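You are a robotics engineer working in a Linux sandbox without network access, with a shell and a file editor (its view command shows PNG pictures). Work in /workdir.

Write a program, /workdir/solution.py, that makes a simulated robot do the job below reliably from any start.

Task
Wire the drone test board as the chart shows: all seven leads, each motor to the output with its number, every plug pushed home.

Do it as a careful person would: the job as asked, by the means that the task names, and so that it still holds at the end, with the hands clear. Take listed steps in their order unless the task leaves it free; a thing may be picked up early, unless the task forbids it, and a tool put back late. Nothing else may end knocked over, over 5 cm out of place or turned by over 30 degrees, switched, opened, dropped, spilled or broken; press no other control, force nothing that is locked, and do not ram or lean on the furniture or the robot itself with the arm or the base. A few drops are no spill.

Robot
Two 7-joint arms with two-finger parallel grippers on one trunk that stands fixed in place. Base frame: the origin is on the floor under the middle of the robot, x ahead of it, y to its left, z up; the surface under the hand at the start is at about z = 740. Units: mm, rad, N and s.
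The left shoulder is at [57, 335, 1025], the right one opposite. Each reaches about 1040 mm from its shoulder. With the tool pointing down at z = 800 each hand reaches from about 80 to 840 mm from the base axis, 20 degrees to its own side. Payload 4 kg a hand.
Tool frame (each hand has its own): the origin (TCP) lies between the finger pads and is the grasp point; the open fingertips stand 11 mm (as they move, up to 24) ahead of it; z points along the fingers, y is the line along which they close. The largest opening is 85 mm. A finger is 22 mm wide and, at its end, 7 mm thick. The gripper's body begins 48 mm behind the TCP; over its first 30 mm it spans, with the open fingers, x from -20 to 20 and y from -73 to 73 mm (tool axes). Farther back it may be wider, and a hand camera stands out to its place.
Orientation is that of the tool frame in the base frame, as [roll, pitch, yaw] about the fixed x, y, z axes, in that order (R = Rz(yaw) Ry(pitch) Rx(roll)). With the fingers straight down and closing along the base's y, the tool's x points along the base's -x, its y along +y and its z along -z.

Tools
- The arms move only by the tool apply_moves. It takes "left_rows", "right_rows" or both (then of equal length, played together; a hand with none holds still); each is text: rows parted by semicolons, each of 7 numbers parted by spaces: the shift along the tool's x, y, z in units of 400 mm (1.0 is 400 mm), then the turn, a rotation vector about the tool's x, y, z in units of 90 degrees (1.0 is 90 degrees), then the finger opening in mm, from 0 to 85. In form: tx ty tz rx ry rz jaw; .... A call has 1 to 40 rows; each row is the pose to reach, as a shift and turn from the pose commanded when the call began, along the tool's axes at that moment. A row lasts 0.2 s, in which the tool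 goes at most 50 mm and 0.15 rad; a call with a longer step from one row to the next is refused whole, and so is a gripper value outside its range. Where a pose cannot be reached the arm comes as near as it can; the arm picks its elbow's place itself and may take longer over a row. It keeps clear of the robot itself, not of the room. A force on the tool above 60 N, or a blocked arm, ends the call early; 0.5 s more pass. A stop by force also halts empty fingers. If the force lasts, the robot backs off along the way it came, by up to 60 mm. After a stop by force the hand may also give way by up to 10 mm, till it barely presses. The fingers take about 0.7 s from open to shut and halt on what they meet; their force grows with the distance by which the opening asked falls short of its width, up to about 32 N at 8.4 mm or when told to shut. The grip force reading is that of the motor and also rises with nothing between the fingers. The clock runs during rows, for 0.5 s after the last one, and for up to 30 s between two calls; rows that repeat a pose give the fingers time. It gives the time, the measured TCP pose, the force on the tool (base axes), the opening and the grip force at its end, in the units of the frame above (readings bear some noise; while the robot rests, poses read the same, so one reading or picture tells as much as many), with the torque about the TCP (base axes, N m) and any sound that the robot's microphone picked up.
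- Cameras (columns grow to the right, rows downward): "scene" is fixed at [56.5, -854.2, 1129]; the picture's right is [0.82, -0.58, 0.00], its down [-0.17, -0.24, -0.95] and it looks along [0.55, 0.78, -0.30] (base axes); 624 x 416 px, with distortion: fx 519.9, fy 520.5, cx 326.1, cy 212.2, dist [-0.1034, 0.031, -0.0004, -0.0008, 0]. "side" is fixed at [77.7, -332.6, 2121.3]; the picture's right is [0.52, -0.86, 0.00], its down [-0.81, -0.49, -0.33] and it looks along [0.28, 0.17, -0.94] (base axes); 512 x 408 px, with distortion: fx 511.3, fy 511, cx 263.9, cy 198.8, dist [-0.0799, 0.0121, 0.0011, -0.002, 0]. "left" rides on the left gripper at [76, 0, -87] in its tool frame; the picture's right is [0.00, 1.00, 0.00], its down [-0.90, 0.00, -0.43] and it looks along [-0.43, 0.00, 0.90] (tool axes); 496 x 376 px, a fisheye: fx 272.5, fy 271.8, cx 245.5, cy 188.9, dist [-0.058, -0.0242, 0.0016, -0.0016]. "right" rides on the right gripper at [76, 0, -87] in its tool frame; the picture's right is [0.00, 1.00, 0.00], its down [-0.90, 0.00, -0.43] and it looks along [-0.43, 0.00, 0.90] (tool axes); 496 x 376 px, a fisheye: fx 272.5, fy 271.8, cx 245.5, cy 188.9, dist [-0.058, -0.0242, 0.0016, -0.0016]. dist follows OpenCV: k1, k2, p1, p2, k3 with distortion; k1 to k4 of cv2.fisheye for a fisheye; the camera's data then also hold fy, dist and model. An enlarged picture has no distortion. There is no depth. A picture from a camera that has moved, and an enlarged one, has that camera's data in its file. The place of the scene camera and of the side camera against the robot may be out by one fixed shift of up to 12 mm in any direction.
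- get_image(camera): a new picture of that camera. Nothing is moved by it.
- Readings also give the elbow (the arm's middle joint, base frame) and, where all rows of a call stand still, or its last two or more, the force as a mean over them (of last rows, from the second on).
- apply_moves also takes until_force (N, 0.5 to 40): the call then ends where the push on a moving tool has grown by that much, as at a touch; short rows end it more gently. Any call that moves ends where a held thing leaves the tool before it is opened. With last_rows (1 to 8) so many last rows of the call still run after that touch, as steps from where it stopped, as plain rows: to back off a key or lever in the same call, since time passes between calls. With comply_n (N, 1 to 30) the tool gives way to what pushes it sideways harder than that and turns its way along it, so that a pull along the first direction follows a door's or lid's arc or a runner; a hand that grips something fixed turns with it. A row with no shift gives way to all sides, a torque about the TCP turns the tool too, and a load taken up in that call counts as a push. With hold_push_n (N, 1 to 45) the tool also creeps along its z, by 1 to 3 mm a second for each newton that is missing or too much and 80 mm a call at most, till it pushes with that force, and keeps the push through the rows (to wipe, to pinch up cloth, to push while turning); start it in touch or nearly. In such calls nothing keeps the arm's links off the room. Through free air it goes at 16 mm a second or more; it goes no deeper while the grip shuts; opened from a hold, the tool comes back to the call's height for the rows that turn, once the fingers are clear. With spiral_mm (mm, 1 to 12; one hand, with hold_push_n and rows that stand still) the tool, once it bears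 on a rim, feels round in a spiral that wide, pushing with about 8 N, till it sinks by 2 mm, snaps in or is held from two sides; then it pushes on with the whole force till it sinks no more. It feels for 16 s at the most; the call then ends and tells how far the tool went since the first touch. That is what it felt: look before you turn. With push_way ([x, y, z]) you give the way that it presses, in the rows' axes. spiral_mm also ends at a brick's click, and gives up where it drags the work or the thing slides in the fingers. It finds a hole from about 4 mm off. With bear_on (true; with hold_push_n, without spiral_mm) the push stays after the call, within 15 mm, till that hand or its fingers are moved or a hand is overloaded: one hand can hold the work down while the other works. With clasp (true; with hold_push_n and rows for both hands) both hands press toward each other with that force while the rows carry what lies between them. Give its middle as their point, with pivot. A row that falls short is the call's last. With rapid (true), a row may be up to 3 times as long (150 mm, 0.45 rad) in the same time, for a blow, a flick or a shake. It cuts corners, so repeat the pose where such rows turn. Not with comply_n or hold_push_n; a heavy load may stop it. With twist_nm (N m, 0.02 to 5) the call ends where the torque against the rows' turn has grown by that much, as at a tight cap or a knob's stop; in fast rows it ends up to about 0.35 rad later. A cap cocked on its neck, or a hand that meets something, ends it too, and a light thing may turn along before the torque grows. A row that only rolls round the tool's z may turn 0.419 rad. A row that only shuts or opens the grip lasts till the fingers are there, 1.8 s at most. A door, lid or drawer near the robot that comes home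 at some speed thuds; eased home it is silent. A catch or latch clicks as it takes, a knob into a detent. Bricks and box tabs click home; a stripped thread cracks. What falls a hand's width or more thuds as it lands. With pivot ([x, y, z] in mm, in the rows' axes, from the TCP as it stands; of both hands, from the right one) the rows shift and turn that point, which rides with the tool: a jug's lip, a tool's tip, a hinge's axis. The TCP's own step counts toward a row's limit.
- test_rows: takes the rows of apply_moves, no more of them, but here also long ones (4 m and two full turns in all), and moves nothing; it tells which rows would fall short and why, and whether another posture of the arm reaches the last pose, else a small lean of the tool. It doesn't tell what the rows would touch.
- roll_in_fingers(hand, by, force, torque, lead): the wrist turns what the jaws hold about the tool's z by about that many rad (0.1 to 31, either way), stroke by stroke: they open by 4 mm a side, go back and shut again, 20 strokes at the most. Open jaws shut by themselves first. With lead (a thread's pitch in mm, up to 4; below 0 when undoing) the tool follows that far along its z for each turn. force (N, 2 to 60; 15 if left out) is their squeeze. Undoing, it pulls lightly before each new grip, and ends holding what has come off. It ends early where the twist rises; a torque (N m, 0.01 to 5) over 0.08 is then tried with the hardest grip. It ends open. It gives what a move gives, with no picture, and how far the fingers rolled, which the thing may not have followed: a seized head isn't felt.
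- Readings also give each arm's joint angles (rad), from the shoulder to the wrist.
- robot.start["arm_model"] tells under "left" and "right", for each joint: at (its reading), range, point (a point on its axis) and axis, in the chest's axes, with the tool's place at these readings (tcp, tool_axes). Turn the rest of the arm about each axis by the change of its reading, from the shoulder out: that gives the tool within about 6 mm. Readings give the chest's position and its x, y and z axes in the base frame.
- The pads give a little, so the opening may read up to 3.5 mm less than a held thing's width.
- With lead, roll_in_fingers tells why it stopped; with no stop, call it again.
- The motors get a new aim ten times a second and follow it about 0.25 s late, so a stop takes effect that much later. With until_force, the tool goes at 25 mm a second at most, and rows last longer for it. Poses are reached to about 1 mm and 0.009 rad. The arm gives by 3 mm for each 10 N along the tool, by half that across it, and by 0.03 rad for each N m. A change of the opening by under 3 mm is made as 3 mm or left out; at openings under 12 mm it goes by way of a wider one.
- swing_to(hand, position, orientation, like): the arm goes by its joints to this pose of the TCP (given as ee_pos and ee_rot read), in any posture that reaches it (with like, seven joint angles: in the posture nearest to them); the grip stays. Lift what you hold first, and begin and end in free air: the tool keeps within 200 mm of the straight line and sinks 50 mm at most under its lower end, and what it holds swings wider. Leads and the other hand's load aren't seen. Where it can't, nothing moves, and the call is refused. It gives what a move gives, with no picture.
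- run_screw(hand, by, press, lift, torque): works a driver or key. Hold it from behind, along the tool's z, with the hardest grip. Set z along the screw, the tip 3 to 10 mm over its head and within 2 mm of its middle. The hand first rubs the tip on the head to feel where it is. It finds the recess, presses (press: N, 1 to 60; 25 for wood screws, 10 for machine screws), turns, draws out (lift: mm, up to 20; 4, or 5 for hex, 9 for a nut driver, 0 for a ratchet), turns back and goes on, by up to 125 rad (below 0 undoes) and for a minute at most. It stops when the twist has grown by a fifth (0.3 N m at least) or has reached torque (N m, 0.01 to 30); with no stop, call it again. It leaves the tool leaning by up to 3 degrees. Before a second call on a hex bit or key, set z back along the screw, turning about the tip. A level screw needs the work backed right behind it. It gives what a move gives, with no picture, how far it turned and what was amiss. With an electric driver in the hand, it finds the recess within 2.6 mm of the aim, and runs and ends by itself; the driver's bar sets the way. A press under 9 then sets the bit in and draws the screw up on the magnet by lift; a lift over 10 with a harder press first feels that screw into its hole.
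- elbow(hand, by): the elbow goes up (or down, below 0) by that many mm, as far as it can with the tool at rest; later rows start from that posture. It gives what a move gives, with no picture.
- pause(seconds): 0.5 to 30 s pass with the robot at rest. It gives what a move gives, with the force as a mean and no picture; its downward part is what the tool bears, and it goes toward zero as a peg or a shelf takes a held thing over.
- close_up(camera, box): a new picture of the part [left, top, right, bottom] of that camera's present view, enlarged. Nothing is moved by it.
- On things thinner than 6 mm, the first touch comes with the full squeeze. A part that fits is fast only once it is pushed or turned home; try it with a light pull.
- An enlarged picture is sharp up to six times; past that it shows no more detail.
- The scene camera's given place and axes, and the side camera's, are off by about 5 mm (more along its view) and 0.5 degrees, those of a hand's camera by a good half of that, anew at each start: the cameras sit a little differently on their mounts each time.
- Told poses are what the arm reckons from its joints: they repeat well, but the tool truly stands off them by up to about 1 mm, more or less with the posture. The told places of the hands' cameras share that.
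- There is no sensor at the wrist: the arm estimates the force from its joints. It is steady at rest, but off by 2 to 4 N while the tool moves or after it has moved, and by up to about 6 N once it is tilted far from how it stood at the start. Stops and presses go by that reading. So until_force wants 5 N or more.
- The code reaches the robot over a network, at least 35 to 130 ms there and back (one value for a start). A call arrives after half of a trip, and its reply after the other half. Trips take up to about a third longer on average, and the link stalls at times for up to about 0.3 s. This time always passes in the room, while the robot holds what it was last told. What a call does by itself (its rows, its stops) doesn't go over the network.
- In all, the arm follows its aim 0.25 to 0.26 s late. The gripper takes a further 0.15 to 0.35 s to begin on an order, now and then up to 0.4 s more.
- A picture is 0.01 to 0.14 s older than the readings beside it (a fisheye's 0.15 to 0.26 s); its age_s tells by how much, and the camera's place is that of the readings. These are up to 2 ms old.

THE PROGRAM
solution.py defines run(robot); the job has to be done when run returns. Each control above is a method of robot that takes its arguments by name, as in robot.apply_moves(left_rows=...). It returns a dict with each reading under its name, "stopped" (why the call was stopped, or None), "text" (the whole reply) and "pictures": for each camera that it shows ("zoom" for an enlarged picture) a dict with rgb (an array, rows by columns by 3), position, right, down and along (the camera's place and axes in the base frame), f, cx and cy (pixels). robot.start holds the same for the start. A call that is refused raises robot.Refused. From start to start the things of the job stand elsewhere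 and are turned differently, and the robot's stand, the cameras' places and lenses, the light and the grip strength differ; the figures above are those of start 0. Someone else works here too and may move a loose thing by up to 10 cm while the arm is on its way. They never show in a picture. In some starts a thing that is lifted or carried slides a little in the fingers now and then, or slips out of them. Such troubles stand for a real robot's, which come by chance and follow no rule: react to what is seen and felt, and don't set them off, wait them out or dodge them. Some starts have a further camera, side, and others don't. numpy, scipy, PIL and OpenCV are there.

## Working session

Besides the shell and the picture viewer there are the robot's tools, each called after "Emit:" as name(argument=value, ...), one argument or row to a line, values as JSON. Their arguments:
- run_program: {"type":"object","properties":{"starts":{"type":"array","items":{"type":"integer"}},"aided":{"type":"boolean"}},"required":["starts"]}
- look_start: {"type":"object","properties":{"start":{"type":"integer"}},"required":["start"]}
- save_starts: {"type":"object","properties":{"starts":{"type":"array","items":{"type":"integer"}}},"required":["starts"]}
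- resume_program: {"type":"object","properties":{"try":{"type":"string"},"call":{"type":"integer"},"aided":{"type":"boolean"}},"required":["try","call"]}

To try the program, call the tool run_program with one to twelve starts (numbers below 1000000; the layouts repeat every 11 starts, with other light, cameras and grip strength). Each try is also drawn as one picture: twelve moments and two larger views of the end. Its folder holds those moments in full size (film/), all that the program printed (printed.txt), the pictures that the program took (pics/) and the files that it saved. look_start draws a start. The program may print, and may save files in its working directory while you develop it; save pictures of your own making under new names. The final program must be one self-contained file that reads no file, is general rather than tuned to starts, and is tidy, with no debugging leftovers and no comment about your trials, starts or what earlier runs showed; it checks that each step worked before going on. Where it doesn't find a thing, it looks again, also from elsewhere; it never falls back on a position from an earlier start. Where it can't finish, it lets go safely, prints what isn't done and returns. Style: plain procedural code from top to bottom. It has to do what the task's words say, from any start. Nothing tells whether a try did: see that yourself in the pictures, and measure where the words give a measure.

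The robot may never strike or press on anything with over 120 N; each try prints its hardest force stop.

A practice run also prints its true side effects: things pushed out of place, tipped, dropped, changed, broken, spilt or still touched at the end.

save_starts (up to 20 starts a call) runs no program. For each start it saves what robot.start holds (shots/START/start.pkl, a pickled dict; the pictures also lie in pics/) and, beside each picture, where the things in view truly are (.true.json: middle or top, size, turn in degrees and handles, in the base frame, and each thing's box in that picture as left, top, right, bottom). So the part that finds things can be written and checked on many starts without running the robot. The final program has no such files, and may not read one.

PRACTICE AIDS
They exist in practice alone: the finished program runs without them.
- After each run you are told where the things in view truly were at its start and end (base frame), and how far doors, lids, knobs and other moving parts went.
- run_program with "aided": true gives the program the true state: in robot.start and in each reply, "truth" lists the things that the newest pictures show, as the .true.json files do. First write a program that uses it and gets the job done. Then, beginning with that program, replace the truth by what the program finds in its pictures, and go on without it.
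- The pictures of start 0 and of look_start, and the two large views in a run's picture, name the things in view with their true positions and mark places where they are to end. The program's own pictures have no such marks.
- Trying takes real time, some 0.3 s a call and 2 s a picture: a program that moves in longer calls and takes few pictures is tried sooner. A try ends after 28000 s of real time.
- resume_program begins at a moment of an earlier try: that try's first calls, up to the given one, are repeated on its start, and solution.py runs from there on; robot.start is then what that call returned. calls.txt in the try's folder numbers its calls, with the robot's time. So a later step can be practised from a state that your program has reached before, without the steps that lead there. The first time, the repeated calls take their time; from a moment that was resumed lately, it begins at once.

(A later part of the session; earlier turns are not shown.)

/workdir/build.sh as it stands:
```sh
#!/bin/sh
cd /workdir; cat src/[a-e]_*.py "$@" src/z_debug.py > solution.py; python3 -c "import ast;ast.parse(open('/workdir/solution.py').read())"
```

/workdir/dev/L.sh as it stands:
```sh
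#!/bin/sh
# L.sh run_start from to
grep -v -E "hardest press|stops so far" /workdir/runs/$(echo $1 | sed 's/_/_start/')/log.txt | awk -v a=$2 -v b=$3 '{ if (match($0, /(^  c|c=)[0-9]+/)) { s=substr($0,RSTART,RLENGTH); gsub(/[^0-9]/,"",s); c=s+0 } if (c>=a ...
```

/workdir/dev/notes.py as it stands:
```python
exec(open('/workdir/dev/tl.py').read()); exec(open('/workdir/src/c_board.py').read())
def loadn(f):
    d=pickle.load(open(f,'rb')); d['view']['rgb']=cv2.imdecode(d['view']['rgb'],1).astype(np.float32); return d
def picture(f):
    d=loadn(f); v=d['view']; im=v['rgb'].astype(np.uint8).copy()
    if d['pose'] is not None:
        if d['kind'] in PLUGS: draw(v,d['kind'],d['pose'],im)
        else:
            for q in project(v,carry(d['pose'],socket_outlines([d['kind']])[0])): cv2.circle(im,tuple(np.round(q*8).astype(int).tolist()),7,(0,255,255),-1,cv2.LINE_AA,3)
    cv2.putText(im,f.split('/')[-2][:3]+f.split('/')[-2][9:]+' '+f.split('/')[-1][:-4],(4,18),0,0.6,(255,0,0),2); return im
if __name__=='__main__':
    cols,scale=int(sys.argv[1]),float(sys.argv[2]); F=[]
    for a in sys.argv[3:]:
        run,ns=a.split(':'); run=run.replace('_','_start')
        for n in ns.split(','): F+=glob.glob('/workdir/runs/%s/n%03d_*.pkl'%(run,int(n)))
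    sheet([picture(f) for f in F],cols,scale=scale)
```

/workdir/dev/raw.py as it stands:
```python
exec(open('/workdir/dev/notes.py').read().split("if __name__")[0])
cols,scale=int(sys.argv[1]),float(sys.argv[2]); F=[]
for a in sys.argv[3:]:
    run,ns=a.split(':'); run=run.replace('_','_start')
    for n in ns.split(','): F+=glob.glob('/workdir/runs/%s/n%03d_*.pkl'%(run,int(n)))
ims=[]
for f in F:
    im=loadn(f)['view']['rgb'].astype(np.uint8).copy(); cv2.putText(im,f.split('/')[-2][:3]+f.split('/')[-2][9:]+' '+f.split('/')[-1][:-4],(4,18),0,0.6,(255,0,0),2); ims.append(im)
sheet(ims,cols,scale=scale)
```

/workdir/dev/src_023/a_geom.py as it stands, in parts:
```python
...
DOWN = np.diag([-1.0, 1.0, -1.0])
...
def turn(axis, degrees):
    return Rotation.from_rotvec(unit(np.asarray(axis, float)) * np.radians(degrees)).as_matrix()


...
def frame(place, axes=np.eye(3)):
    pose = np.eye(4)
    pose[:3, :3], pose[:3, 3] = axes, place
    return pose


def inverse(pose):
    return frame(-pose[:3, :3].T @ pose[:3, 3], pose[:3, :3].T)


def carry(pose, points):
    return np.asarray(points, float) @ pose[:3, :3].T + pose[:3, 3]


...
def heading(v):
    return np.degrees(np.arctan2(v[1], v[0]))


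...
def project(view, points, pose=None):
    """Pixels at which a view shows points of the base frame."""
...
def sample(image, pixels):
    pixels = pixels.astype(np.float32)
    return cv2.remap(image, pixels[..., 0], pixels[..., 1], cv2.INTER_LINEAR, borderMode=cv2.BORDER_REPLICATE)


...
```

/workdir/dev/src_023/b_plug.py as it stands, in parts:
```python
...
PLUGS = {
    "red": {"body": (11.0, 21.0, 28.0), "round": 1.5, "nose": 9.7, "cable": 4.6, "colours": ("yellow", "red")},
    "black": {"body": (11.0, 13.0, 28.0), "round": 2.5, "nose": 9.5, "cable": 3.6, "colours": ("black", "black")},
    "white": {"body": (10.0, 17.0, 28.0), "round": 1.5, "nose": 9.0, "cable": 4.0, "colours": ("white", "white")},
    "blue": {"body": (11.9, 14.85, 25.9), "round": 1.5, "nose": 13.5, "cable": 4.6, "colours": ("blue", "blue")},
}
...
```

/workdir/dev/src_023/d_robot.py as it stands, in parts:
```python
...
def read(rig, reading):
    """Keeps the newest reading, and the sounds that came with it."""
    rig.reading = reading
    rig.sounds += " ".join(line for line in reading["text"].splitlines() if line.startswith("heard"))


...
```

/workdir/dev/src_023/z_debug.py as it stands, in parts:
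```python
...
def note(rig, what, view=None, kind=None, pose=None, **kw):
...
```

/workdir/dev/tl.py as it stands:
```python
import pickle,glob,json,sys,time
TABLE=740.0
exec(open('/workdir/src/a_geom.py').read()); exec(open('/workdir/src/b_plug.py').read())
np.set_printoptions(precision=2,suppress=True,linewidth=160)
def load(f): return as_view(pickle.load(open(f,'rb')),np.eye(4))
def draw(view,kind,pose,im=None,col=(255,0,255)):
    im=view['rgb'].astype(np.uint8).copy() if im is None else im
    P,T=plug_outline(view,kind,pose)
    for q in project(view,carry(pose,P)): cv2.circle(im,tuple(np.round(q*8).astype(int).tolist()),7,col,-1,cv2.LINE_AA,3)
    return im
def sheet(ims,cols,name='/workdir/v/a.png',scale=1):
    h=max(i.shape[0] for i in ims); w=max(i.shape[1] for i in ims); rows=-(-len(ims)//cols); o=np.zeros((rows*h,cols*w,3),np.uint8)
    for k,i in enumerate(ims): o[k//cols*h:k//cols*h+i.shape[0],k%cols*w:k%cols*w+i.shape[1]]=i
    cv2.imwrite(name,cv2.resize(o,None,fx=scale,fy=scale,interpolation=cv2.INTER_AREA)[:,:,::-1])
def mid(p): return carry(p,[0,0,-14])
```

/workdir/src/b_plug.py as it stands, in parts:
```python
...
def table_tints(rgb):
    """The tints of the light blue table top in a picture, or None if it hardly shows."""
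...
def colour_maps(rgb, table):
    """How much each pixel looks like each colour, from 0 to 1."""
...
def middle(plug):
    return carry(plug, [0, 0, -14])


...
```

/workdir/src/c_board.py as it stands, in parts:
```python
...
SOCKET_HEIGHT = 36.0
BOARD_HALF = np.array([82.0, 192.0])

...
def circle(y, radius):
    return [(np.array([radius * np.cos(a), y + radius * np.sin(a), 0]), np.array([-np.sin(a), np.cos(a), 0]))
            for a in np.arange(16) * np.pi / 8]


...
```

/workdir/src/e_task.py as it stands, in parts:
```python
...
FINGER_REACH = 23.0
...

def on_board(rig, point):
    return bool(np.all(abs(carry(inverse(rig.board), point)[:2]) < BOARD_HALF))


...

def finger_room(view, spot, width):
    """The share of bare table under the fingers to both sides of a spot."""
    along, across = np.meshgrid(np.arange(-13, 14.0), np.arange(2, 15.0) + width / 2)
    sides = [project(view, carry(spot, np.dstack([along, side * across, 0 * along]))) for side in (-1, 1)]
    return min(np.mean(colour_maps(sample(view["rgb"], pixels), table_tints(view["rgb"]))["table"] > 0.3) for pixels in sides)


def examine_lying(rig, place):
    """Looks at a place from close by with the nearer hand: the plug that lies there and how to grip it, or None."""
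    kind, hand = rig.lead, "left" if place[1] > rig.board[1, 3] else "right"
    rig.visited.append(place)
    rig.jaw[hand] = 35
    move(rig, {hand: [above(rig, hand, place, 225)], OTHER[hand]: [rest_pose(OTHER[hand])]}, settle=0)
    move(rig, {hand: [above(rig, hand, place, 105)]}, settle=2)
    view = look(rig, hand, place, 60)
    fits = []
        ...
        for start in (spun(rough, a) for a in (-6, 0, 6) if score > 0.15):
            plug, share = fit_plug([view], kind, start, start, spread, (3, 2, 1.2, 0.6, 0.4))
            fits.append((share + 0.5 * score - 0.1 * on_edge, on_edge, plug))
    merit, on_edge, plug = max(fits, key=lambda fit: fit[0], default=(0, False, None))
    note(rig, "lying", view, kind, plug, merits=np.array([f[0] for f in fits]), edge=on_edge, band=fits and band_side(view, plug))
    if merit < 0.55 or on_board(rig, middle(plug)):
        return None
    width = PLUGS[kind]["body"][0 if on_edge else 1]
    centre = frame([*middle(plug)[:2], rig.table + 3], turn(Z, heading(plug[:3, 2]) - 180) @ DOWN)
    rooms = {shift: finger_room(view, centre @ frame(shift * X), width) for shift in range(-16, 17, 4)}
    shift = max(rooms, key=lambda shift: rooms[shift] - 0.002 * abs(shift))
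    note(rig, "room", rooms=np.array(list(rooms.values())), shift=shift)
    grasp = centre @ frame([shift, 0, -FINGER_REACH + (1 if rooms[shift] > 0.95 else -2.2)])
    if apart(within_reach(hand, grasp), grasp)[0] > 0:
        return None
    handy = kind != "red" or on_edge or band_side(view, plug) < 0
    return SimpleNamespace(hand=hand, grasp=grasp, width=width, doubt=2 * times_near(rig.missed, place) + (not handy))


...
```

View /workdir/v/a.png

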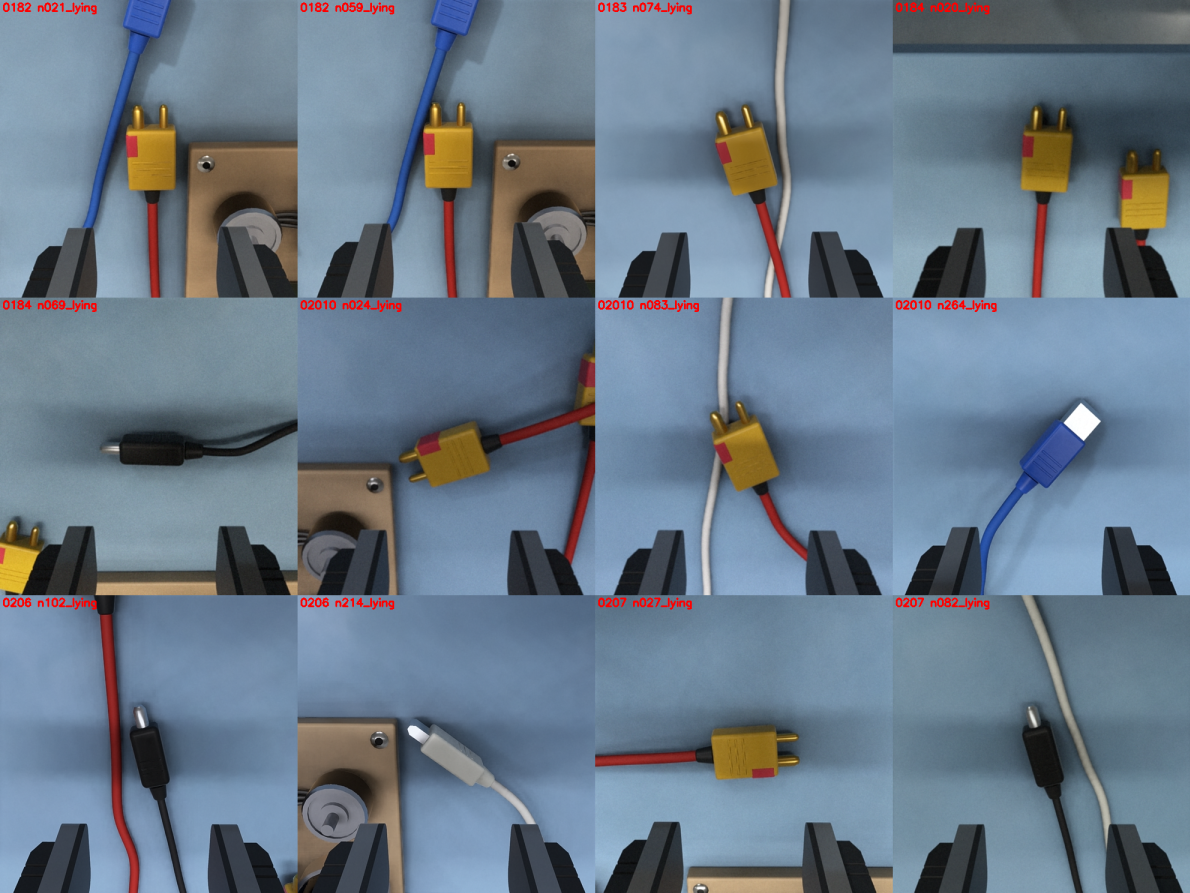

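```bash
cd /workdir; python3 - <<'E'
def sub(f,a,b,n=1):
    s=open(f).read(); assert s.count(a)==n,(f,a,s.count(a)); open(f,'w').write(s.replace(a,b))
T='src/e_task.py'
s=open(T).read()
a=s.index('def finger_room'); b=s.index('def examine_lying')
s=s[:a]+'''def crowding(rig, view, spot, width):
    """How much lies where the fingers go to both sides of a spot: 0 for bare table; the board counts most."""
    along, across, side = np.meshgrid(np.arange(-13, 14.0), np.arange(2, 14.0) + width / 2, (-1, 1))
    points = carry(spot, np.stack([along, side * across, 0 * along], axis=-1)).reshape(-1, 2, 3)
    bare = colour_maps(sample(view["rgb"], project(view, points)), table_tints(view["rgb"]))["table"] > 0.3
    return 2 * np.mean(~bare) + 10 * np.mean(on_board(rig, points))


'''+s[b:]
open(T,'w').write(s)
sub(T,'''def on_board(rig, point):
    return bool(np.all(abs(carry(inverse(rig.board), point)[:2]) < BOARD_HALF))''','''def on_board(rig, points):
    return np.all(abs(carry(inverse(rig.board), points)[..., :2]) < BOARD_HALF, axis=-1)''')
sub(T,'''    centre = frame([*middle(plug)[:2], rig.table + 3], turn(Z, heading(plug[:3, 2]) - 180) @ DOWN)
    rooms = {shift: finger_room(view, centre @ frame(shift * X), width) for shift in range(-16, 17, 4)}
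    shift = max(rooms, key=lambda shift: rooms[shift] - 0.002 * abs(shift))
    note(rig, "room", rooms=np.array(list(rooms.values())), shift=shift)
    grasp = centre @ frame([shift, 0, -FINGER_REACH + (1 if rooms[shift] > 0.95 else -2.2)])
''','''    centre = frame([*middle(plug)[:2], rig.table + 8], turn(Z, heading(plug[:3, 2]) - 180) @ DOWN)
    crowded = {shift: crowding(rig, view, centre @ frame(shift * X), width) for shift in range(-16, 21, 4)}
    shift = min(crowded, key=lambda shift: crowded[shift] + (shift / 32) ** 2)
    note(rig, "room", rooms=np.array(list(crowded.values())), shift=shift)
    grasp = centre @ frame([shift, 0, 8 - FINGER_REACH - (2 if crowded[shift] < 0.05 else 5.2)])
''')
E
cat > dev/room.py <<'E'
exec(open('/workdir/dev/notes.py').read().split("if __name__")[0]); exec(open('/workdir/src/d_robot.py').read()); exec(open('/workdir/src/e_task.py').read())
for f in sorted(sum((glob.glob('/workdir/runs/%s*/n*_lying.pkl'%r) for r in sys.argv[1:]),[])):
    d=loadn(f); plug=d['pose']
    if plug is None: continue
    width=PLUGS[d['kind']]['body'][0 if d['kw']['edge'] else 1]; rig=SimpleNamespace(board=d['board'])
    centre = frame([*middle(plug)[:2], d['table'] + 8], turn(Z, heading(plug[:3, 2]) - 180) @ DOWN)
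    crowded = {shift: crowding(rig, d['view'], centre @ frame(shift * X), width) for shift in range(-16, 21, 4)}
    shift = min(crowded, key=lambda shift: crowded[shift] + (shift / 32) ** 2)
    if crowded[0]>0.05 and 370<middle(plug)[0]<600: print(f[14:-10],d['kind'],np.round(middle(plug)[:2]),np.round(list(crowded.values()),1),shift)
E
python3 dev/room.py 018 020_start10 020_start6 023 | cut -c1-110 | awk '!/023_start4/ || ++k<4'
```

```text
018_start2/n021 red [ 522. -272.] [0.9 1.1 1.2 1.2 1.2 1.1 1.  0.8 0.6 0.4] 20
018_start2/n059 red [ 522. -276.] [0.8 0.9 0.9 0.9 0.8 0.8 0.6 0.5 0.3 0.2] 20
018_start3/n074 red [527. 253.] [0.3 0.4 0.4 0.5 0.5 0.5 0.4 0.4 0.4 0.3] 0
018_start4/n020 red [405. 186.] [0.  0.  0.  0.1 0.1 0.1 0.1 0.1 0.1 0.1] -4
018_start4/n058 black [ 449. -140.] [0.  0.  0.1 0.1 0.1 0.1 0.1 0.1 0.1 0. ] 0
018_start4/n069 black [ 445. -201.] [0.1 0.1 0.1 0.1 0.1 0.1 0.1 0.1 0.  0. ] 0
018_start4/n077 black [ 444. -201.] [0.1 0.1 0.1 0.1 0.1 0.1 0.1 0.1 0.1 0. ] 4
018_start4/n101 red [ 509. -268.] [0.5 0.6 0.5 0.5 0.4 0.3 0.2 0.1 0.  0. ] 12
020_start10/n024 red [511. 183.] [0.  0.1 0.1 0.1 0.1 0.1 0.1 0.  0.  0. ] 0
020_start10/n025 red [400. 446.] [0.  0.  0.1 0.1 0.1 0.1 0.1 0.  0.  0. ] 0
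020_start10/n083 red [552. 376.] [0.2 0.3 0.3 0.3 0.2 0.2 0.1 0.1 0.  0. ] 8
020_start10/n134 red [ 596. -513.] [0.  0.  0.1 0.1 0.1 0.1 0.1 0.  0.  0. ] 0
020_start10/n255 blue [ 522. -519.] [0.1 0.1 0.1 0.2 0.2 0.2 0.2 0.1 0.1 0. ] 0
020_start10/n264 blue [ 467. -513.] [0.  0.  0.  0.  0.1 0.1 0.1 0.1 0.1 0.1] -4
020_start6/n102 black [518. 273.] [0.3 0.4 0.4 0.5 0.5 0.5 0.5 0.5 0.5 0.5] -8
020_start6/n105 black [517. 274.] [0.4 0.5 0.5 0.5 0.5 0.5 0.4 0.4 0.3 0.3] 0
020_start6/n152 red [559. 332.] [0.1 0.1 0.1 0.1 0.1 0.1 0.1 0.1 0.  0. ] 0
020_start6/n214 white [532. 180.] [0.  0.1 0.1 0.1 0.1 0.1 0.2 0.3 0.5 0.6] 0
023_start4/n023 red [ 509. -269.] [0.5 0.6 0.5 0.5 0.4 0.3 0.2 0.1 0.  0. ] 12
023_start4/n065 red [ 510. -264.] [0.8 0.8 0.8 0.7 0.6 0.5 0.3 0.2 0.  0. ] 16
023_start4/n068 red [405. 186.] [0.  0.  0.  0.  0.1 0.1 0.1 0.1 0.1 0. ] 0
023_start6/n042 black [518. 273.] [0.2 0.3 0.4 0.4 0.5 0.5 0.5 0.5 0.5 0.5] -8
023_start7/n022 red [ 522. -280.] [0.  0.  0.  0.  0.1 0.1 0.1 0.1 0.1 0. ] -4
023_start7/n044 black [528. 287.] [0.2 0.3 0.3 0.3 0.3 0.3 0.3 0.3 0.3 0.3] 0
023_start8/n003 red [ 529. -289.] [0.4 0.4 0.4 0.3 0.3 0.2 0.2 0.1 0.1 0.1] 8
```

```bash
cd /workdir; ls shots/0 shots/0/pics; python3 - <<'E'
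import json,glob
for s in (0,4):
  for t in json.load(open(glob.glob('shots/%d/pics/*side*.true.json'%s)[0] if glob.glob('shots/%d/pics/*side*.true.json'%s) else glob.glob('shots/%d/pics/*scene*.true.json'%s)[0])):
    if 'plug' not in t['name']: print({k:v for k,v in t.items() if k!='box'})
E
grep -h " board " runs/023_start*/log.txt | cut -c1-100
```

```text
shots/0:
pics
start.pkl

shots/0/pics:
000_left.json
000_left.png
000_left.true.json
000_right.json
000_right.png
000_right.true.json
000_scene.json
000_scene.png
000_scene.true.json
000_side.json
000_side.png
000_side.true.json
t=53.6 c=20 board board=[605.  -50.7 776.6   0.    0.   -0.1] left=[-1.8 -0.5  2.1 -0.2 -0.1 -0.1] r
t=52.6 c=20 board board=[604.6 -49.8 776.    0.    0.   -0.2] left=[ 0.6 -1.1 -5.5  0.2 -0.1  0.1] r
t=55.0 c=20 board board=[605.3 -50.1 776.3   0.    0.    0.1] left=[-0.4  0.1 -3.2  0.2 -0.   0.1] r
t=54.4 c=20 board board=[605.7 -50.1 776.8   0.    0.   -0.1] left=[ 0.6  2.5  3.1 -0.  -0.4 -0.1] r
t=54.7 c=20 board board=[605.2 -49.1 775.4   0.    0.   -0.1] left=[-1.  -1.4 -0.5  0.2 -0.3  0.1] r
t=54.6 c=20 board board=[604.1 -49.  775.7   0.    0.   -0. ] left=[ 1.  -1.4 -0.9 -0.1 -0.1 -0.1] rTraceback (most recent call last):
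  File "<stdin>", line 4, in <module>
TypeError: string indices must be integers, not 'str'
```

```bash
cd /workdir; python3 - <<'E'
import json,glob
d=json.load(open('shots/0/pics/000_side.true.json')); print(d.keys())
for k,v in d.items():
    if isinstance(v,list):
        for t in v:
            if 'plug' not in t['name']: print({k:v for k,v in t.items() if k!='box'})
E
cat > /tmp/bo.py <<'E'
exec(open('/workdir/dev/notes.py').read().split("if __name__")[0])
ims=[]
for f in ('018_start2/n021','020_start6/n214','020_start10/n024'):
    d=loadn(glob.glob('/workdir/runs/'+f+'*.pkl')[0]); v=d['view']; im=v['rgb'].astype(np.uint8).copy()
    for hx,hy,col in ((82,192,(255,0,0)),(85,205,(0,255,0))):
        c=np.array([(i*hx,j*hy,-26) for i,j in ((-1,-1),(1,-1),(1,1),(-1,1),(-1,-1))],float)
        P=np.vstack([np.linspace(a,b,100) for a,b in zip(c,c[1:])])
        for q in project(v,carry(d['board'],P)):
            if abs(q).max()<3000: cv2.circle(im,tuple(np.round(q).astype(int).tolist()),2,col,-1)
    ims.append(im)
sheet(ims,3,scale=0.8)
E
python3 /tmp/bo.py
```

```text
dict_keys(['time_s', 'things'])
{'name': 'red power lead', 'centre': [605.0, 208.0, 745.0], 'corners': [[482.0, 210.0, 745.0], [482.0, 210.0, 745.0], [728.0, 209.0, 747.0], [728.0, 209.0, 747.0]], 'top_z': 748.0}
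{'name': 'red power lead', 'centre': [558.0, -275.0, 743.0], 'corners': [[435.0, -280.0, 745.0], [435.0, -280.0, 745.0], [681.0, -270.0, 745.0], [681.0, -270.0, 745.0]], 'top_z': 746.0}
{'name': 'red power lead', 'centre': [666.0, 209.0, 743.0], 'corners': [[552.0, 255.0, 745.0], [780.0, 161.0, 745.0], [780.0, 161.0, 745.0], [552.0, 255.0, 745.0]], 'top_z': 746.0}
{'name': 'red power lead', 'centre': [583.0, -324.0, 743.0], 'corners': [[460.0, -326.0, 745.0], [460.0, -326.0, 745.0], [706.0, -322.0, 745.0], [706.0, -322.0, 745.0]], 'top_z': 746.0}
{'name': 'black barrel lead', 'centre': [611.0, 283.0, 743.0], 'corners': [[488.0, 289.0, 745.0], [734.0, 278.0, 745.0], [734.0, 278.0, 745.0], [488.0, 289.0, 745.0]], 'top_z': 746.0}
{'name': 'blue network lead', 'centre': [625.0, -417.0, 744.0], 'corners': [[500.0, -424.0, 746.0], [500.0, -424.0, 746.0], [749.0, -410.0, 746.0], [749.0, -410.0, 746.0]], 'top_z': 746.0}
```

View /workdir/v/a.png

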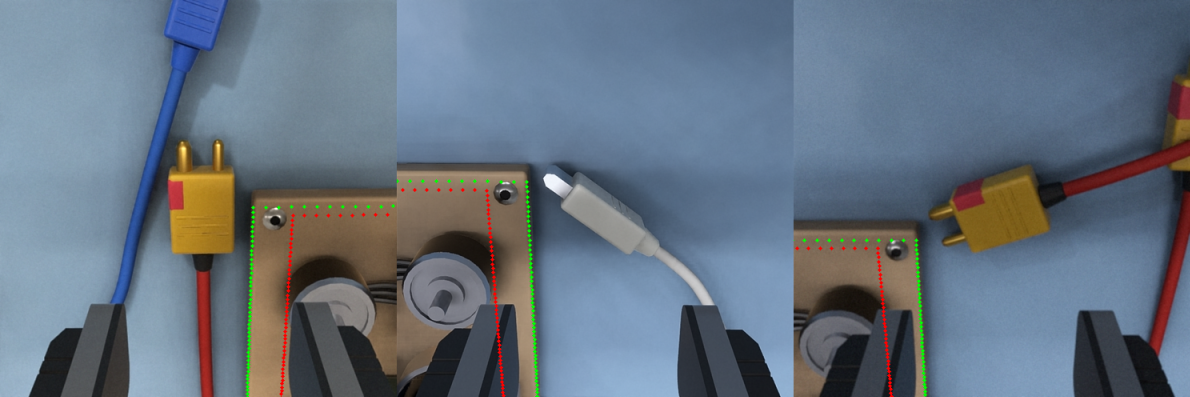

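```bash
cd /workdir; sed -i 's/BOARD_HALF = np.array(\[82.0, 192.0\])/BOARD_HALF = np.array([88.0, 205.0])/' src/c_board.py; python3 dev/room.py 018_start2 023_start4 023_start8| cut -c1-110 | head -8; python3 - <<'E'
import json,glob
for s in range(11):
    seen={}
    for f in glob.glob('shots/%d/pics/*.true.json'%s):
        for t in json.load(open(f))['things']:
            if 'lead' in t['name']: seen[tuple(t['centre'])]=t['name'].split()[0]
    print(s,sorted((int(c[1]),int(c[0]),n) for c,n in seen.items()))
E
echo 'CHART = CHART[3:]' > dev/four.py; ./build.sh dev/four.py
```

```text
018_start2/n021 red [ 522. -272.] [4.2 4.2 4.3 3.9 3.3 2.8 2.2 1.6 1.  0.4] 20
018_start2/n059 red [ 522. -276.] [2.  2.1 2.2 2.  1.7 1.5 1.2 0.8 0.5 0.2] 20
023_start4/n023 red [ 509. -269.] [2.5 2.6 2.4 2.1 1.7 1.3 0.7 0.1 0.  0. ] 16
023_start4/n065 red [ 510. -264.] [4.4 4.5 4.1 3.5 2.9 2.1 1.2 0.4 0.  0. ] 16
023_start4/n068 red [405. 186.] [0.  0.  0.  0.  0.1 0.1 0.1 0.1 0.1 0. ] 0
023_start4/n087 red [ 510. -265.] [4.  4.2 3.8 3.3 2.7 2.  1.2 0.4 0.  0. ] 16
023_start4/n090 red [ 510. -265.] [3.9 4.1 3.7 3.2 2.6 2.  1.2 0.3 0.  0. ] 16
023_start4/n093 red [ 510. -266.] [3.7 3.9 3.5 3.1 2.5 1.9 1.1 0.3 0.  0. ] 16
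0 [(-417, 625, 'blue'), (-324, 583, 'red'), (-275, 558, 'red'), (208, 605, 'red'), (209, 666, 'red'), (283, 611, 'black')]
1 [(-395, 587, 'blue'), (-321, 658, 'red'), (-321, 692, 'red'), (168, 600, 'red'), (245, 602, 'red'), (307, 679, 'black')]
2 [(-349, 697, 'red'), (-316, 594, 'blue'), (-270, 665, 'red'), (186, 577, 'red'), (261, 682, 'red'), (342, 573, 'black')]
3 [(-397, 680, 'blue'), (-342, 548, 'red'), (-279, 578, 'red'), (216, 655, 'red'), (219, 569, 'black'), (286, 666, 'red')]
4 [(-434, 674, 'blue'), (-345, 554, 'red'), (-308, 646, 'red'), (176, 548, 'red'), (238, 567, 'red'), (288, 567, 'black')]
5 [(-422, 690, 'blue'), (-371, 678, 'red'), (-283, 630, 'red'), (180, 575, 'red'), (275, 647, 'red'), (289, 552, 'black')]
6 [(-420, 680, 'blue'), (-354, 675, 'red'), (-303, 557, 'red'), (238, 645, 'red'), (240, 576, 'red'), (305, 657, 'black')]
7 [(-439, 629, 'blue'), (-339, 646, 'red'), (-321, 659, 'red'), (176, 632, 'red'), (213, 597, 'red'), (318, 667, 'black')]
8 [(-388, 636, 'blue'), (-299, 671, 'red'), (-275, 593, 'red'), (196, 668, 'red'), (201, 593, 'red'), (348, 650, 'black')]
9 [(-425, 647, 'blue'), (-350, 581, 'red'), (-325, 644, 'red'), (193, 564, 'red'), (213, 634, 'red'), (292, 697, 'black')]
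10 [(-333, 629, 'blue'), (-328, 630, 'red'), (-273, 571, 'red'), (186, 558, 'red'), (241, 625, 'red'), (291, 582, 'black')]
```

```bash
cd /workdir; echo 'CHART = [CHART[i] for i in (3, 5, 6)]' > dev/four.py; ./build.sh dev/four.py
```

```text
(no output)
```

Emit:
run_program(
  starts=[4,10],
  aided=true,
)

```text
start 4: the program ran to its end; ended at 417 s after 248 calls; force stops 0; side effects: none; picture: runs/027_start4/film.png
truly, at the start (base frame, mm): red power lead middle [548.0, 176.0, 743.0]; yellow power plug middle [404.0, 186.0, 745.0], turned -94.0 degrees; yellow power plug middle [691.0, 166.0, 745.0], turned -94.0 degrees; red power lead middle [646.0, -308.0, 743.0]; yellow power plug middle [507.0, -269.0, 745.0], turned -106.0 degrees; yellow power plug middle [785.0, -347.0, 745.0], turned -106.0 degrees; red power lead middle [567.0, 238.0, 743.0]; yellow power plug middle [423.0, 230.0, 745.0], turned -87.0 degrees; yellow power plug middle [711.0, 245.0, 745.0], turned -87.0 degrees; red power lead middle [554.0, -345.0, 743.0]; yellow power plug middle [410.0, -345.0, 745.0], turned -90.0 degrees; yellow power plug middle [698.0, -345.0, 745.0], turned -90.0 degrees; black barrel lead middle [567.0, 288.0, 743.0]; black barrel plug middle [423.0, 286.0, 745.0], turned -89.0 degrees; black barrel plug middle [711.0, 291.0, 745.0], turned -89.0 degrees; blue network lead middle [674.0, -434.0, 744.0]
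truly, at the end (base frame, mm): red power lead middle [548.0, 176.0, 743.0]; yellow power plug middle [404.0, 186.0, 745.0], turned -94.0 degrees; yellow power plug middle [691.0, 166.0, 745.0], turned -94.0 degrees; red power lead middle [646.0, -308.0, 743.0]; yellow power plug middle [507.0, -269.0, 745.0], turned -106.0 degrees; yellow power plug middle [785.0, -347.0, 745.0], turned -106.0 degrees; red power lead middle [567.0, 238.0, 743.0]; yellow power plug middle [423.0, 230.0, 745.0], turned -87.0 degrees; yellow power plug middle [711.0, 245.0, 745.0], turned -87.0 degrees; red power lead middle [588.0, -140.0, 865.0]; yellow power plug middle [551.0, -178.0, 789.0], turned 90.0 degrees; yellow power plug middle [615.0, -106.0, 789.0], turned 90.0 degrees; black barrel lead middle [567.0, 288.0, 743.0]; black barrel plug middle [423.0, 286.0, 745.0], turned -89.0 degrees; black barrel plug middle [711.0, 291.0, 745.0], turned -89.0 degrees; blue network lead middle [585.0, 33.0, 864.0]
All seven leads are plugged in.

start 10: the program ran to its end; ended at 639 s after 328 calls; force stops 0; side effects: none; picture: runs/027_start10/film.png
truly, at the start (base frame, mm): red power lead middle [558.0, 186.0, 743.0]; yellow power plug middle [415.0, 165.0, 745.0], turned -82.0 degrees; yellow power plug middle [701.0, 206.0, 745.0], turned -82.0 degrees; red power lead middle [571.0, -273.0, 743.0]; yellow power plug middle [428.0, -263.0, 745.0], turned -94.0 degrees; yellow power plug middle [715.0, -284.0, 745.0], turned -94.0 degrees; red power lead middle [625.0, 241.0, 743.0]; yellow power plug middle [481.0, 246.0, 745.0], turned -92.0 degrees; yellow power plug middle [769.0, 235.0, 745.0], turned -92.0 degrees; red power lead middle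 [630.0, -328.0, 745.0]; yellow power plug middle [493.0, -371.0, 745.0], turned -71.0 degrees; yellow power plug middle [770.0, -293.0, 745.0], turned -78.0 degrees; black barrel lead middle [582.0, 291.0, 743.0]; black barrel plug middle [438.0, 289.0, 745.0], turned -89.0 degrees; black barrel plug middle [726.0, 293.0, 745.0], turned -89.0 degrees; blue network lead middle [629.0, -333.0, 744.0]
truly, at the end (base frame, mm): red power lead middle [558.0, 189.0, 743.0]; yellow power plug middle [414.0, 182.0, 745.0], turned -90.0 degrees; yellow power plug middle [700.0, 206.0, 745.0], turned -82.0 degrees; red power lead middle [571.0, -273.0, 743.0]; yellow power plug middle [428.0, -263.0, 745.0], turned -94.0 degrees; yellow power plug middle [715.0, -284.0, 745.0], turned -94.0 degrees; red power lead middle [607.0, -138.0, 834.0]; yellow power plug middle [615.0, -106.0, 789.0], turned 90.0 degrees; yellow power plug middle [550.0, -178.0, 789.0], turned 90.0 degrees; red power lead middle [586.0, -337.0, 743.0]; yellow power plug middle [448.0, -377.0, 745.0], turned -71.0 degrees; yellow power plug middle [728.0, -312.0, 745.0], turned -84.0 degrees; black barrel lead middle [582.0, 291.0, 743.0]; black barrel plug middle [438.0, 289.0, 745.0], turned -89.0 degrees; black barrel plug middle [726.0, 293.0, 745.0], turned -89.0 degrees; blue network lead middle [583.0, 33.0, 865.0]
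OUT 4 to MOTOR 4: stopped in row 14 (left hand): the held thing left the tool
USB to CAMERA: stopped in row 23 (right hand): the held thing left the tool
USB to CAMERA: the hanging plug is not to be seen
USB to CAMERA: the hanging plug is not to be seen
All seven leads are plugged in.
```

```bash
cd /workdir; grep -h -E " pose | second | closer | held | socket |TROUBLE|seated|wide" runs/027_start4/log.txt | tail -32 | sed -E 's/ +/ /g; s/\[ /[/g' | cut -c1-230; echo; grep -h -E " pose | second |TROUBLE|seated|wide|hanging" runs/027_start10/log.txt | sed -E 's/ +/ /g; s/\[ /[/g' | cut -c1-200
```

```text
n027 t=217.3 c=123 held white across at [467.6 -16.6 815.2] axis [0. 0.02 -1. ] yaw -249 share=0.77 moved=[0.1 0.7 1.4 -0.1 0. 0. ] grip=[-0.4 0.7 1.6 -0.1 0. 0. ]
n029 t=239.4 c=133 wide None merit=0.15 place=[435.83 33.26 912.66]
n030 t=239.4 c=134 second white at [435. 35.6 914.7] axis [-0.01 -0.04 -1. ] yaw -77 share=0.82 band=-0.03
t=239.4 c=134 pose away=12.64 ahead=1.91 aside=1.31
n031 t=244.2 c=137 closer white at [435.2 35.9 914.8] axis [-0.01 -0.04 -1. ] yaw -78 share=0.86
n032 t=247.6 c=140 held white at [436. 36.5 914.4] axis [-0.01 -0.03 -1. ] yaw -78 share=0.83 moved=[-0. 0.5 0.3 -0.3 -0. 0. ] grip=[-0.6 0.5 0.4 -0.3 0.1 0. ]
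n033 t=258.7 c=144 held white at [510.2 89.5 963.8] axis [-0. 0. -1.] yaw -0 share=0.94 moved=[0. -0. 0. 0.1 0. 0. ] grip=[-0.5 0.5 0.5 -0.2 0.1 0. ]
n034 t=258.7 c=145 held white across at [508.3 -86.1 962.6] axis [-0. -0.01 -1. ] yaw -270 share=0.8 moved=[0.1 -0. -0.1 0.1 0. -0. ] grip=[-0.3 0.7 1.5 0. 0.1 -0. ]
n035 t=264.9 c=149 held white at [551.5 -95.2 811.5] axis [-0.01 -0. -1. ] yaw -0 share=0.92 moved=[-0. -0. 0. 0.1 -0. 0. ] grip=[-0.5 0.5 0.5 -0.1 0. 0. ]
n036 t=264.9 c=149 socket USB share=1.0 off=[0.33 0.52 0.52]
t=277.5 c=158 seated USB 
n037 t=281.2 c=161 held white across at [605.4 -176.2 811.5] axis [0. 0. -1.] yaw 90 share=0.58 moved=[0. -0.1 -0. -0. 0. -0. ] grip=[-0.3 0.6 1.5 -0. 0.1 -0. ]
n038 t=281.2 c=161 socket CAMERA share=1.0 off=[-0.1 0.31 0.42]
t=294.0 c=170 seated CAMERA 
n043 t=329.3 c=190 wide None merit=0.23 place=[467.61 20.85 807.34]
n044 t=329.3 c=191 second blue across at [467. 19.7 803.4] axis [-0. -0.02 -1. ] yaw -110 share=0.89 band=-0.12
t=329.3 c=191 pose away=-19.77 ahead=0.99 aside=-0.26
n045 t=335.6 c=195 closer blue across at [467.2 19.8 803.6] axis [-0. -0.02 -1. ] yaw -110 share=0.91
n046 t=339.1 c=198 held blue across at [468.3 19.8 803.6] axis [0. -0.02 -1. ] yaw -110 share=0.8 moved=[-0. 0.5 0. -0.1 -0. 0. ] grip=[-0.4 0.5 -0.4 -0.1 -0.2 0. ]
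n048 t=362.1 c=209 wide None merit=0.2 place=[431.62 -46.52 916.29]
n049 t=362.1 c=210 second blue at [431.1 -45.2 914.2] axis [-0.04 0.18 -0.98] yaw 81 share=0.91 band=-0.09
t=362.1 c=210 pose away=9.09 ahead=9.64 aside=-3.8
n050 t=366.4 c=213 closer blue at [431.2 -45.3 914.2] axis [-0.04 0.18 -0.98] yaw 81 share=0.89
n051 t=369.8 c=216 held blue at [430.2 -44.1 913.1] axis [-0.05 0.18 -0.98] yaw 81 share=0.81 moved=[0.1 0.8 1.6 -0.5 0. 0. ] grip=[0.5 0.8 1.9 -0.5 -0.1 0. ]
n052 t=380.9 c=220 held blue across at [510.9 87.9 965.7] axis [0.01 -0. -1. ] yaw -90 share=0.85 moved=[-0. 0.1 -0.7 -0.2 -0. 0. ] grip=[-0.5 0.6 -1.1 -0.3 -0.2 0. ]
n053 t=380.9 c=221 held blue at [508.6 -87.5 963.2] axis [0. 0.01 -1. ] yaw 0 share=0.7 moved=[0.1 -0. -0.5 0.1 0. 0. ] grip=[0.6 0.7 1.5 -0.4 -0.1 0. ]
n054 t=386.8 c=225 held blue at [551.9 -3.8 815.2] axis [-0. -0. -1.] yaw 0 share=0.87 moved=[0. -0.1 0.9 0.2 -0. -0. ] grip=[0.6 0.6 2.3 -0.1 -0.1 0. ]
n055 t=386.8 c=225 socket LAN share=1.0 off=[-0.14 0.08 0.17]
t=399.6 c=235 seated LAN 
n056 t=403.3 c=238 held blue across at [607.2 79.3 815.3] axis [-0.01 -0. -1. ] yaw -90 share=0.59 moved=[-0. -0.1 0. 0.2 0. -0. ] grip=[-0.5 0.5 -1. -0.1 -0.2 0. ]
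n057 t=403.3 c=238 socket SCANNER share=1.0 off=[0.87 -0.06 -0.02]
t=417.2 c=248 seated SCANNER 

n004 t=82.2 c=36 hanging red at [441.6 -10.3 817.8] axis [0.18 -0.74 -0.64] yaw -256 swing=0.0 score=0.61
n005 t=87.8 c=39 wide None merit=0.31 place=[445.31 -26.36 832.62]
n006 t=87.8 c=40 second red at [445.2 -25.7 832.1] axis [0. -0.01 -1. ] yaw 89 TRUE [-1.7 0.3 0.1] tilt 1/1 share=0.88 band=1.91
t=87.8 c=40 pose away=1.39 ahead=-0.78 aside=0.06
n009 t=113.2 c=54 hanging red at [425.5 11.4 897.8] axis [0.36 0.68 -0.64] yaw -109 swing=0.0 score=0.36
n010 t=117.4 c=56 wide None merit=0.18 place=[430.82 28.6 912.59]
n011 t=117.4 c=57 second red at [430.9 32.2 916.1] axis [0.03 0.07 -1. ] yaw -98 TRUE [0.6 -0. 1.1] tilt 4/5 share=0.78 band=1.73
t=117.4 c=57 pose away=-7.87 ahead=-4.46 aside=-0.97
 >> stopped in row 14 (left hand): the held thing left the tool; the commanded pose is now the measured one
t=135.6 c=66 TROUBLE stopped in row 14 (left hand): the held thing left the tool; the commanded pose is now the measured one grip={'left': 'good', 'right': 'good'} stuck=0
n014 t=167.3 c=79 hanging red at [467.5 44.4 897.8] axis [0. 0.77 -0.64] yaw -99 swing=0.71 score=0.47
n015 t=172.7 c=82 wide None merit=0.07 place=[469.98 62.15 920.01]
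n016 t=172.7 c=83 second red at [471.1 65.2 921.9] axis [0.01 -0.13 -0.99] yaw -85 TRUE [1. -0. 0.8] tilt 8/8 share=0.8 band=1.43
t=172.7 c=83 pose away=4.9 ahead=7.53 aside=0.04
 >> stopped in row 3 (left hand): it sank and bears again, or is held from two sides; the commanded pose is now the measured one
t=224.9 c=110 seated OUT 4 
t=261.1 c=125 seated MOTOR 4 
n028 t=289.8 c=141 hanging white across at [467.5 -15.3 817.8] axis [-0.18 -0.38 -0.91] yaw -259 swing=0.0 score=0.48
n029 t=295.6 c=144 wide None merit=0.17 place=[467.79 -20.31 819.61]
n030 t=295.6 c=145 second white across at [469. -20. 822.4] axis [-0.01 0.02 -1. ] yaw -251 share=0.87 band=-0.01
t=295.6 c=145 pose away=-19.46 ahead=1.05 aside=0.03
n033 t=323.8 c=160 hanging white at [433.4 27.4 897.8] axis [-0.18 -0.74 -0.64] yaw -104 swing=0.0 score=0.27
n034 t=329.3 c=163 wide None merit=0.12 place=[436.97 28.8 908.2 ]
n035 t=329.3 c=164 second white at [434.6 35.1 916.9] axis [-0.02 0.05 -1. ] yaw -75 share=0.89 band=-0.02
t=329.3 c=164 pose away=15.19 ahead=-3.09 aside=0.65
 >> stopped in row 23 (right hand): the held thing left the tool; the commanded pose is now the measured one
t=346.2 c=173 TROUBLE stopped in row 23 (right hand): the held thing left the tool; the commanded pose is now the measured one grip={'left': 'good', 'right': 'good'} stuck=0
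n038 t=373.3 c=184 hanging white across at [509.4 -157.6 976.4] axis [0. 0.42 -0.91] yaw -133 swing=0.0 score=0.2
n039 t=377.4 c=186 wide None merit=0.0 place=[421.17 34.07 930.13]
t=377.4 c=186 TROUBLE the hanging plug is not to be seen grip={'left': 'good', 'right': None} stuck=0
n040 t=399.1 c=195 hanging white across at [542.3 -121.5 950.3] axis [-0.76 0.09 -0.64] yaw -227 swing=0.0 score=0.21
n041 t=403.2 c=197 wide None merit=0.0 place=[475.23 -133.52 981.96]
t=403.2 c=197 TROUBLE the hanging plug is not to be seen grip={'left': 'good', 'right': None} stuck=1
n042 t=424.5 c=206 hanging white across at [417.8 -45.9 924.1] axis [0.18 -0.74 -0.64] yaw 89 swing=0.0 score=0.58
n043 t=428.6 c=208 wide None merit=0.2 place=[418.18 -34.82 916.07]
n044 t=428.6 c=209 second white across at [416.3 -41.7 922.7] axis [0.02 0.08 -1. ] yaw -245 share=0.92 band=0.01
t=428.6 c=209 pose away=-25.01 ahead=3.69 aside=2.87
 >> stopped in row 3 (left hand): it sank and bears again, or is held from two sides; the commanded pose is now the measured one
t=485.4 c=237 seated USB 
 >> stopped in row 3 (right hand): it sank and bears again, or is held from two sides; the commanded pose is now the measured one
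t=514.8 c=251 seated CAMERA 
n056 t=545.8 c=268 hanging blue across at [445.5 13.3 817.8] axis [0. 0. -1.] yaw -104 swing=0.0 score=0.75
n057 t=551.3 c=271 wide None merit=0.55 place=[447.52 22.84 825.79]
n058 t=551.3 c=272 second blue across at [447.4 24.4 827.4] axis [-0.01 -0.02 -1. ] yaw -110 share=0.89 band=-0.1
t=551.3 c=272 pose away=-19.8 ahead=1.27 aside=0.23
n061 t=579.1 c=287 hanging blue at [430.6 -50.7 924. ] axis [0. 0.42 -0.91] yaw -257 swing=0.0 score=0.4
n062 t=584.1 c=290 wide None merit=0.21 place=[428.2 -43.53 918.43]
n063 t=584.1 c=291 second blue at [428.3 -45.5 918.5] axis [-0.02 -0.01 -1. ] yaw 66 share=0.91 band=-0.27
t=584.1 c=291 pose away=23.6 ahead=-0.98 aside=-0.55
t=622.4 c=316 seated LAN 
t=639.4 c=328 seated SCANNER 
```

View /workdir/runs/027_start4/film.png

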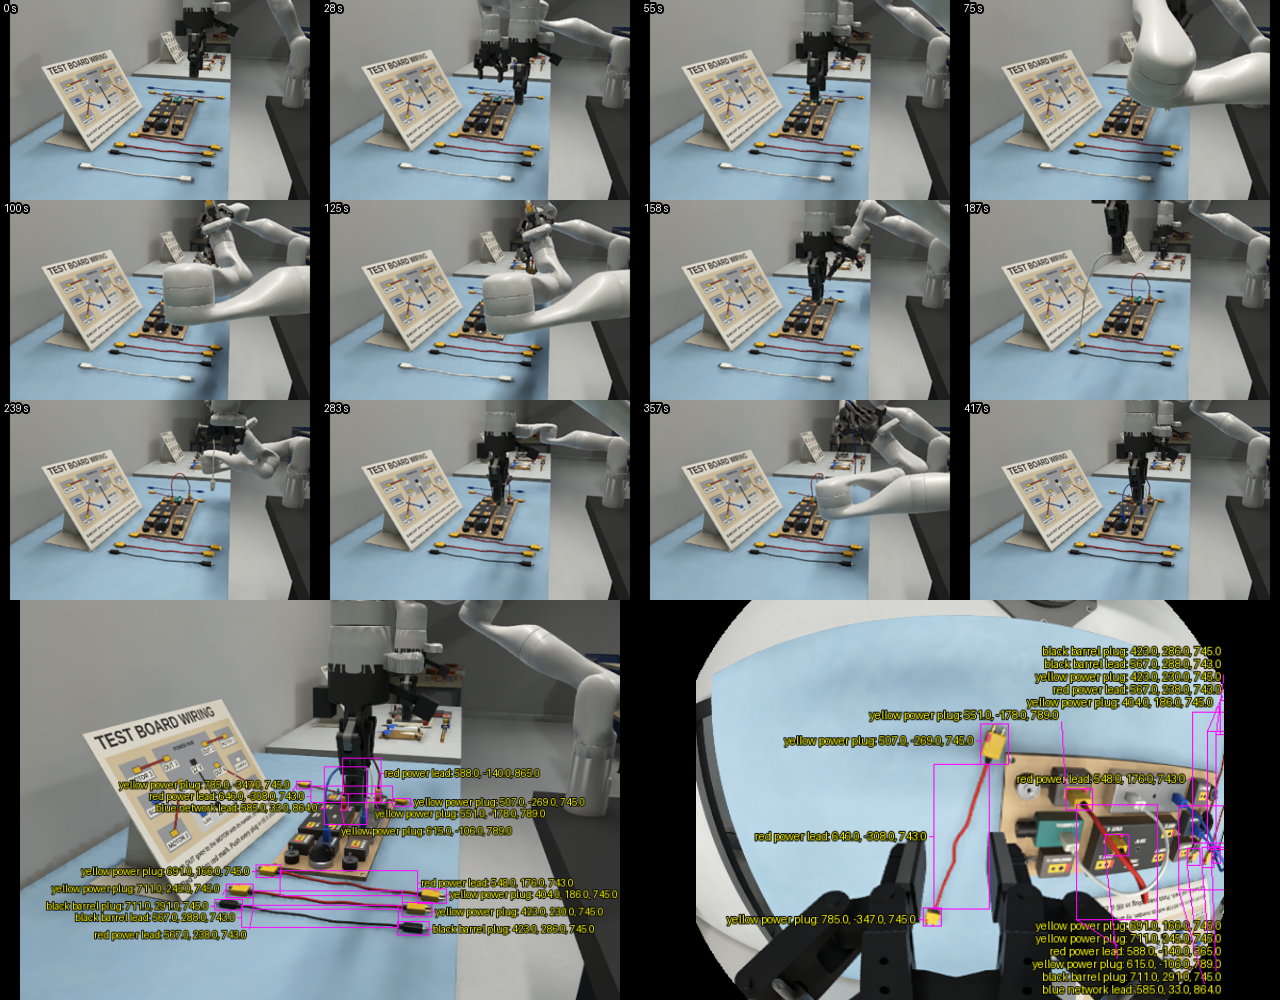

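```bash
cd /workdir; python3 dev/raw.py 3 0.8 027_10:38,39,40,41,42,43; dev/L.sh 027_10 172 210 170 | grep -v -E "^n0|pause"
```

```text
 c172 t=341.0 elbow 'right', 'by': 65.07597429197672} r [459.1 31.1 1161.5] q=[2.2 1.2 -1.1 0.3] sw=84 w=9.9
 c173 t=346.2 l [459.4 94.9 941.1] q=[1.9 -2. -1.2 0.2] sw=92 w=16.7 | r [459.5 -95.2 941.2] q=[1.8 -2.1 -1.1 0.3] sw=82 w=0.0
 >> stopped in row 23 (right hand): the held thing left the tool; the commanded pose is now the measured one
t=346.2 c=173 TROUBLE stopped in row 23 (right hand): the held thing left the tool; the commanded pose is now the measured one grip={'left': 'good', 'right': 'good'} stuc
 c175 t=349.2 r [459.5 -95.1 941.3] q=[1.8 -2.1 -1.1 0.3] sw=82 w=35.0
 c176 t=350.6 r [458.9 -127.1 992.2] q=[1.8 -2.3 -1.2 0.4] sw=84 w=35.0
 c177 t=354.0 r [505.7 -310.1 965.2] q=[1.6 -2.4 -1.4 -0.7] sw=48 w=35.0
 c178 t=357.1 l [464.7 47. 1101.1] q=[1.5 -2.3 -1.4 0.3] sw=90 w=16.7
 c179 t=362.3 l [459.5 -30.9 1181. ] q=[2.2 1.2 -1.1 0.3] sw=83 w=17.1
 c180 t=366.7 l [448.8 -43.9 1181.7] q=[1.2 2.2 -1.6 -1.7] sw=70 w=17.1 | r [464.1 -108.2 1044.4] q=[1.5 -2.4 -1.4 0.7] sw=90 w=85.1
 c185 t=377.4 r [425.5 -108.4 1045.2] q=[1.9 -2.3 -1.1 0.1] sw=74 w=85.1
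t=377.4 c=186 TROUBLE the hanging plug is not to be seen grip={'left': 'good', 'right': None} stuck=0
 c188 t=381.5 r [417.4 -139.9 1096.8] q=[1.8 -2.4 -1.2 0.1] sw=79 w=85.1
 c189 t=384.6 r [504.5 -310.2 965.2] q=[1.6 -2.4 -1.3 -0.7] sw=46 w=85.1
 c190 t=387.7 l [459.7 -30.5 1181.6] q=[2.2 1.2 -1.1 0.3] sw=85 w=16.7
 c191 t=392.5 l [448.8 -43.1 1182. ] q=[1.2 2.2 -1.6 -1.7] sw=72 w=16.7 | r [486.4 -100.2 1045.4] q=[1.3 -2.4 -1.7 1. ] sw=93 w=85.1
 c196 t=403.2 r [448.1 -111.2 1045.5] q=[1.7 -2.4 -1.3 0.4] sw=83 w=85.1
t=403.2 c=197 TROUBLE the hanging plug is not to be seen grip={'left': 'good', 'right': None} stuck=1
 c199 t=407.4 r [448.8 -143.5 1096.8] q=[1.6 -2.4 -1.4 0.5] sw=87 w=85.1
 c200 t=410.9 r [504.4 -309.8 965. ] q=[1.6 -2.4 -1.3 -0.7] sw=45 w=85.1
 c201 t=414.1 l [459.2 -31.7 1181.7] q=[2.2 1.2 -1. 0.3] sw=87 w=16.7
 c202 t=418.0 l [448.9 -43.1 1181.8] q=[1.2 2.2 -1.6 -1.7] sw=71 w=16.7 | r [434.2 -110.1 1045.5] q=[1.8 -2.4 -1.1 0.2] sw=77 w=85.1
 c207 t=428.6 r [397.7 -95.9 1045.6] q=[2. -2.3 -0.8 -0.4] sw=49 w=85.1
t=428.6 c=209 pose away=-25.01 ahead=3.69 aside=2.87
 c210 t=431.9 elbow 'right', 'by': -125.97466046360522} r [397.5 -95.6 1045.6] q=[2.1 -1.9 -1.4 -0.8] sw=88 w=85.1
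```

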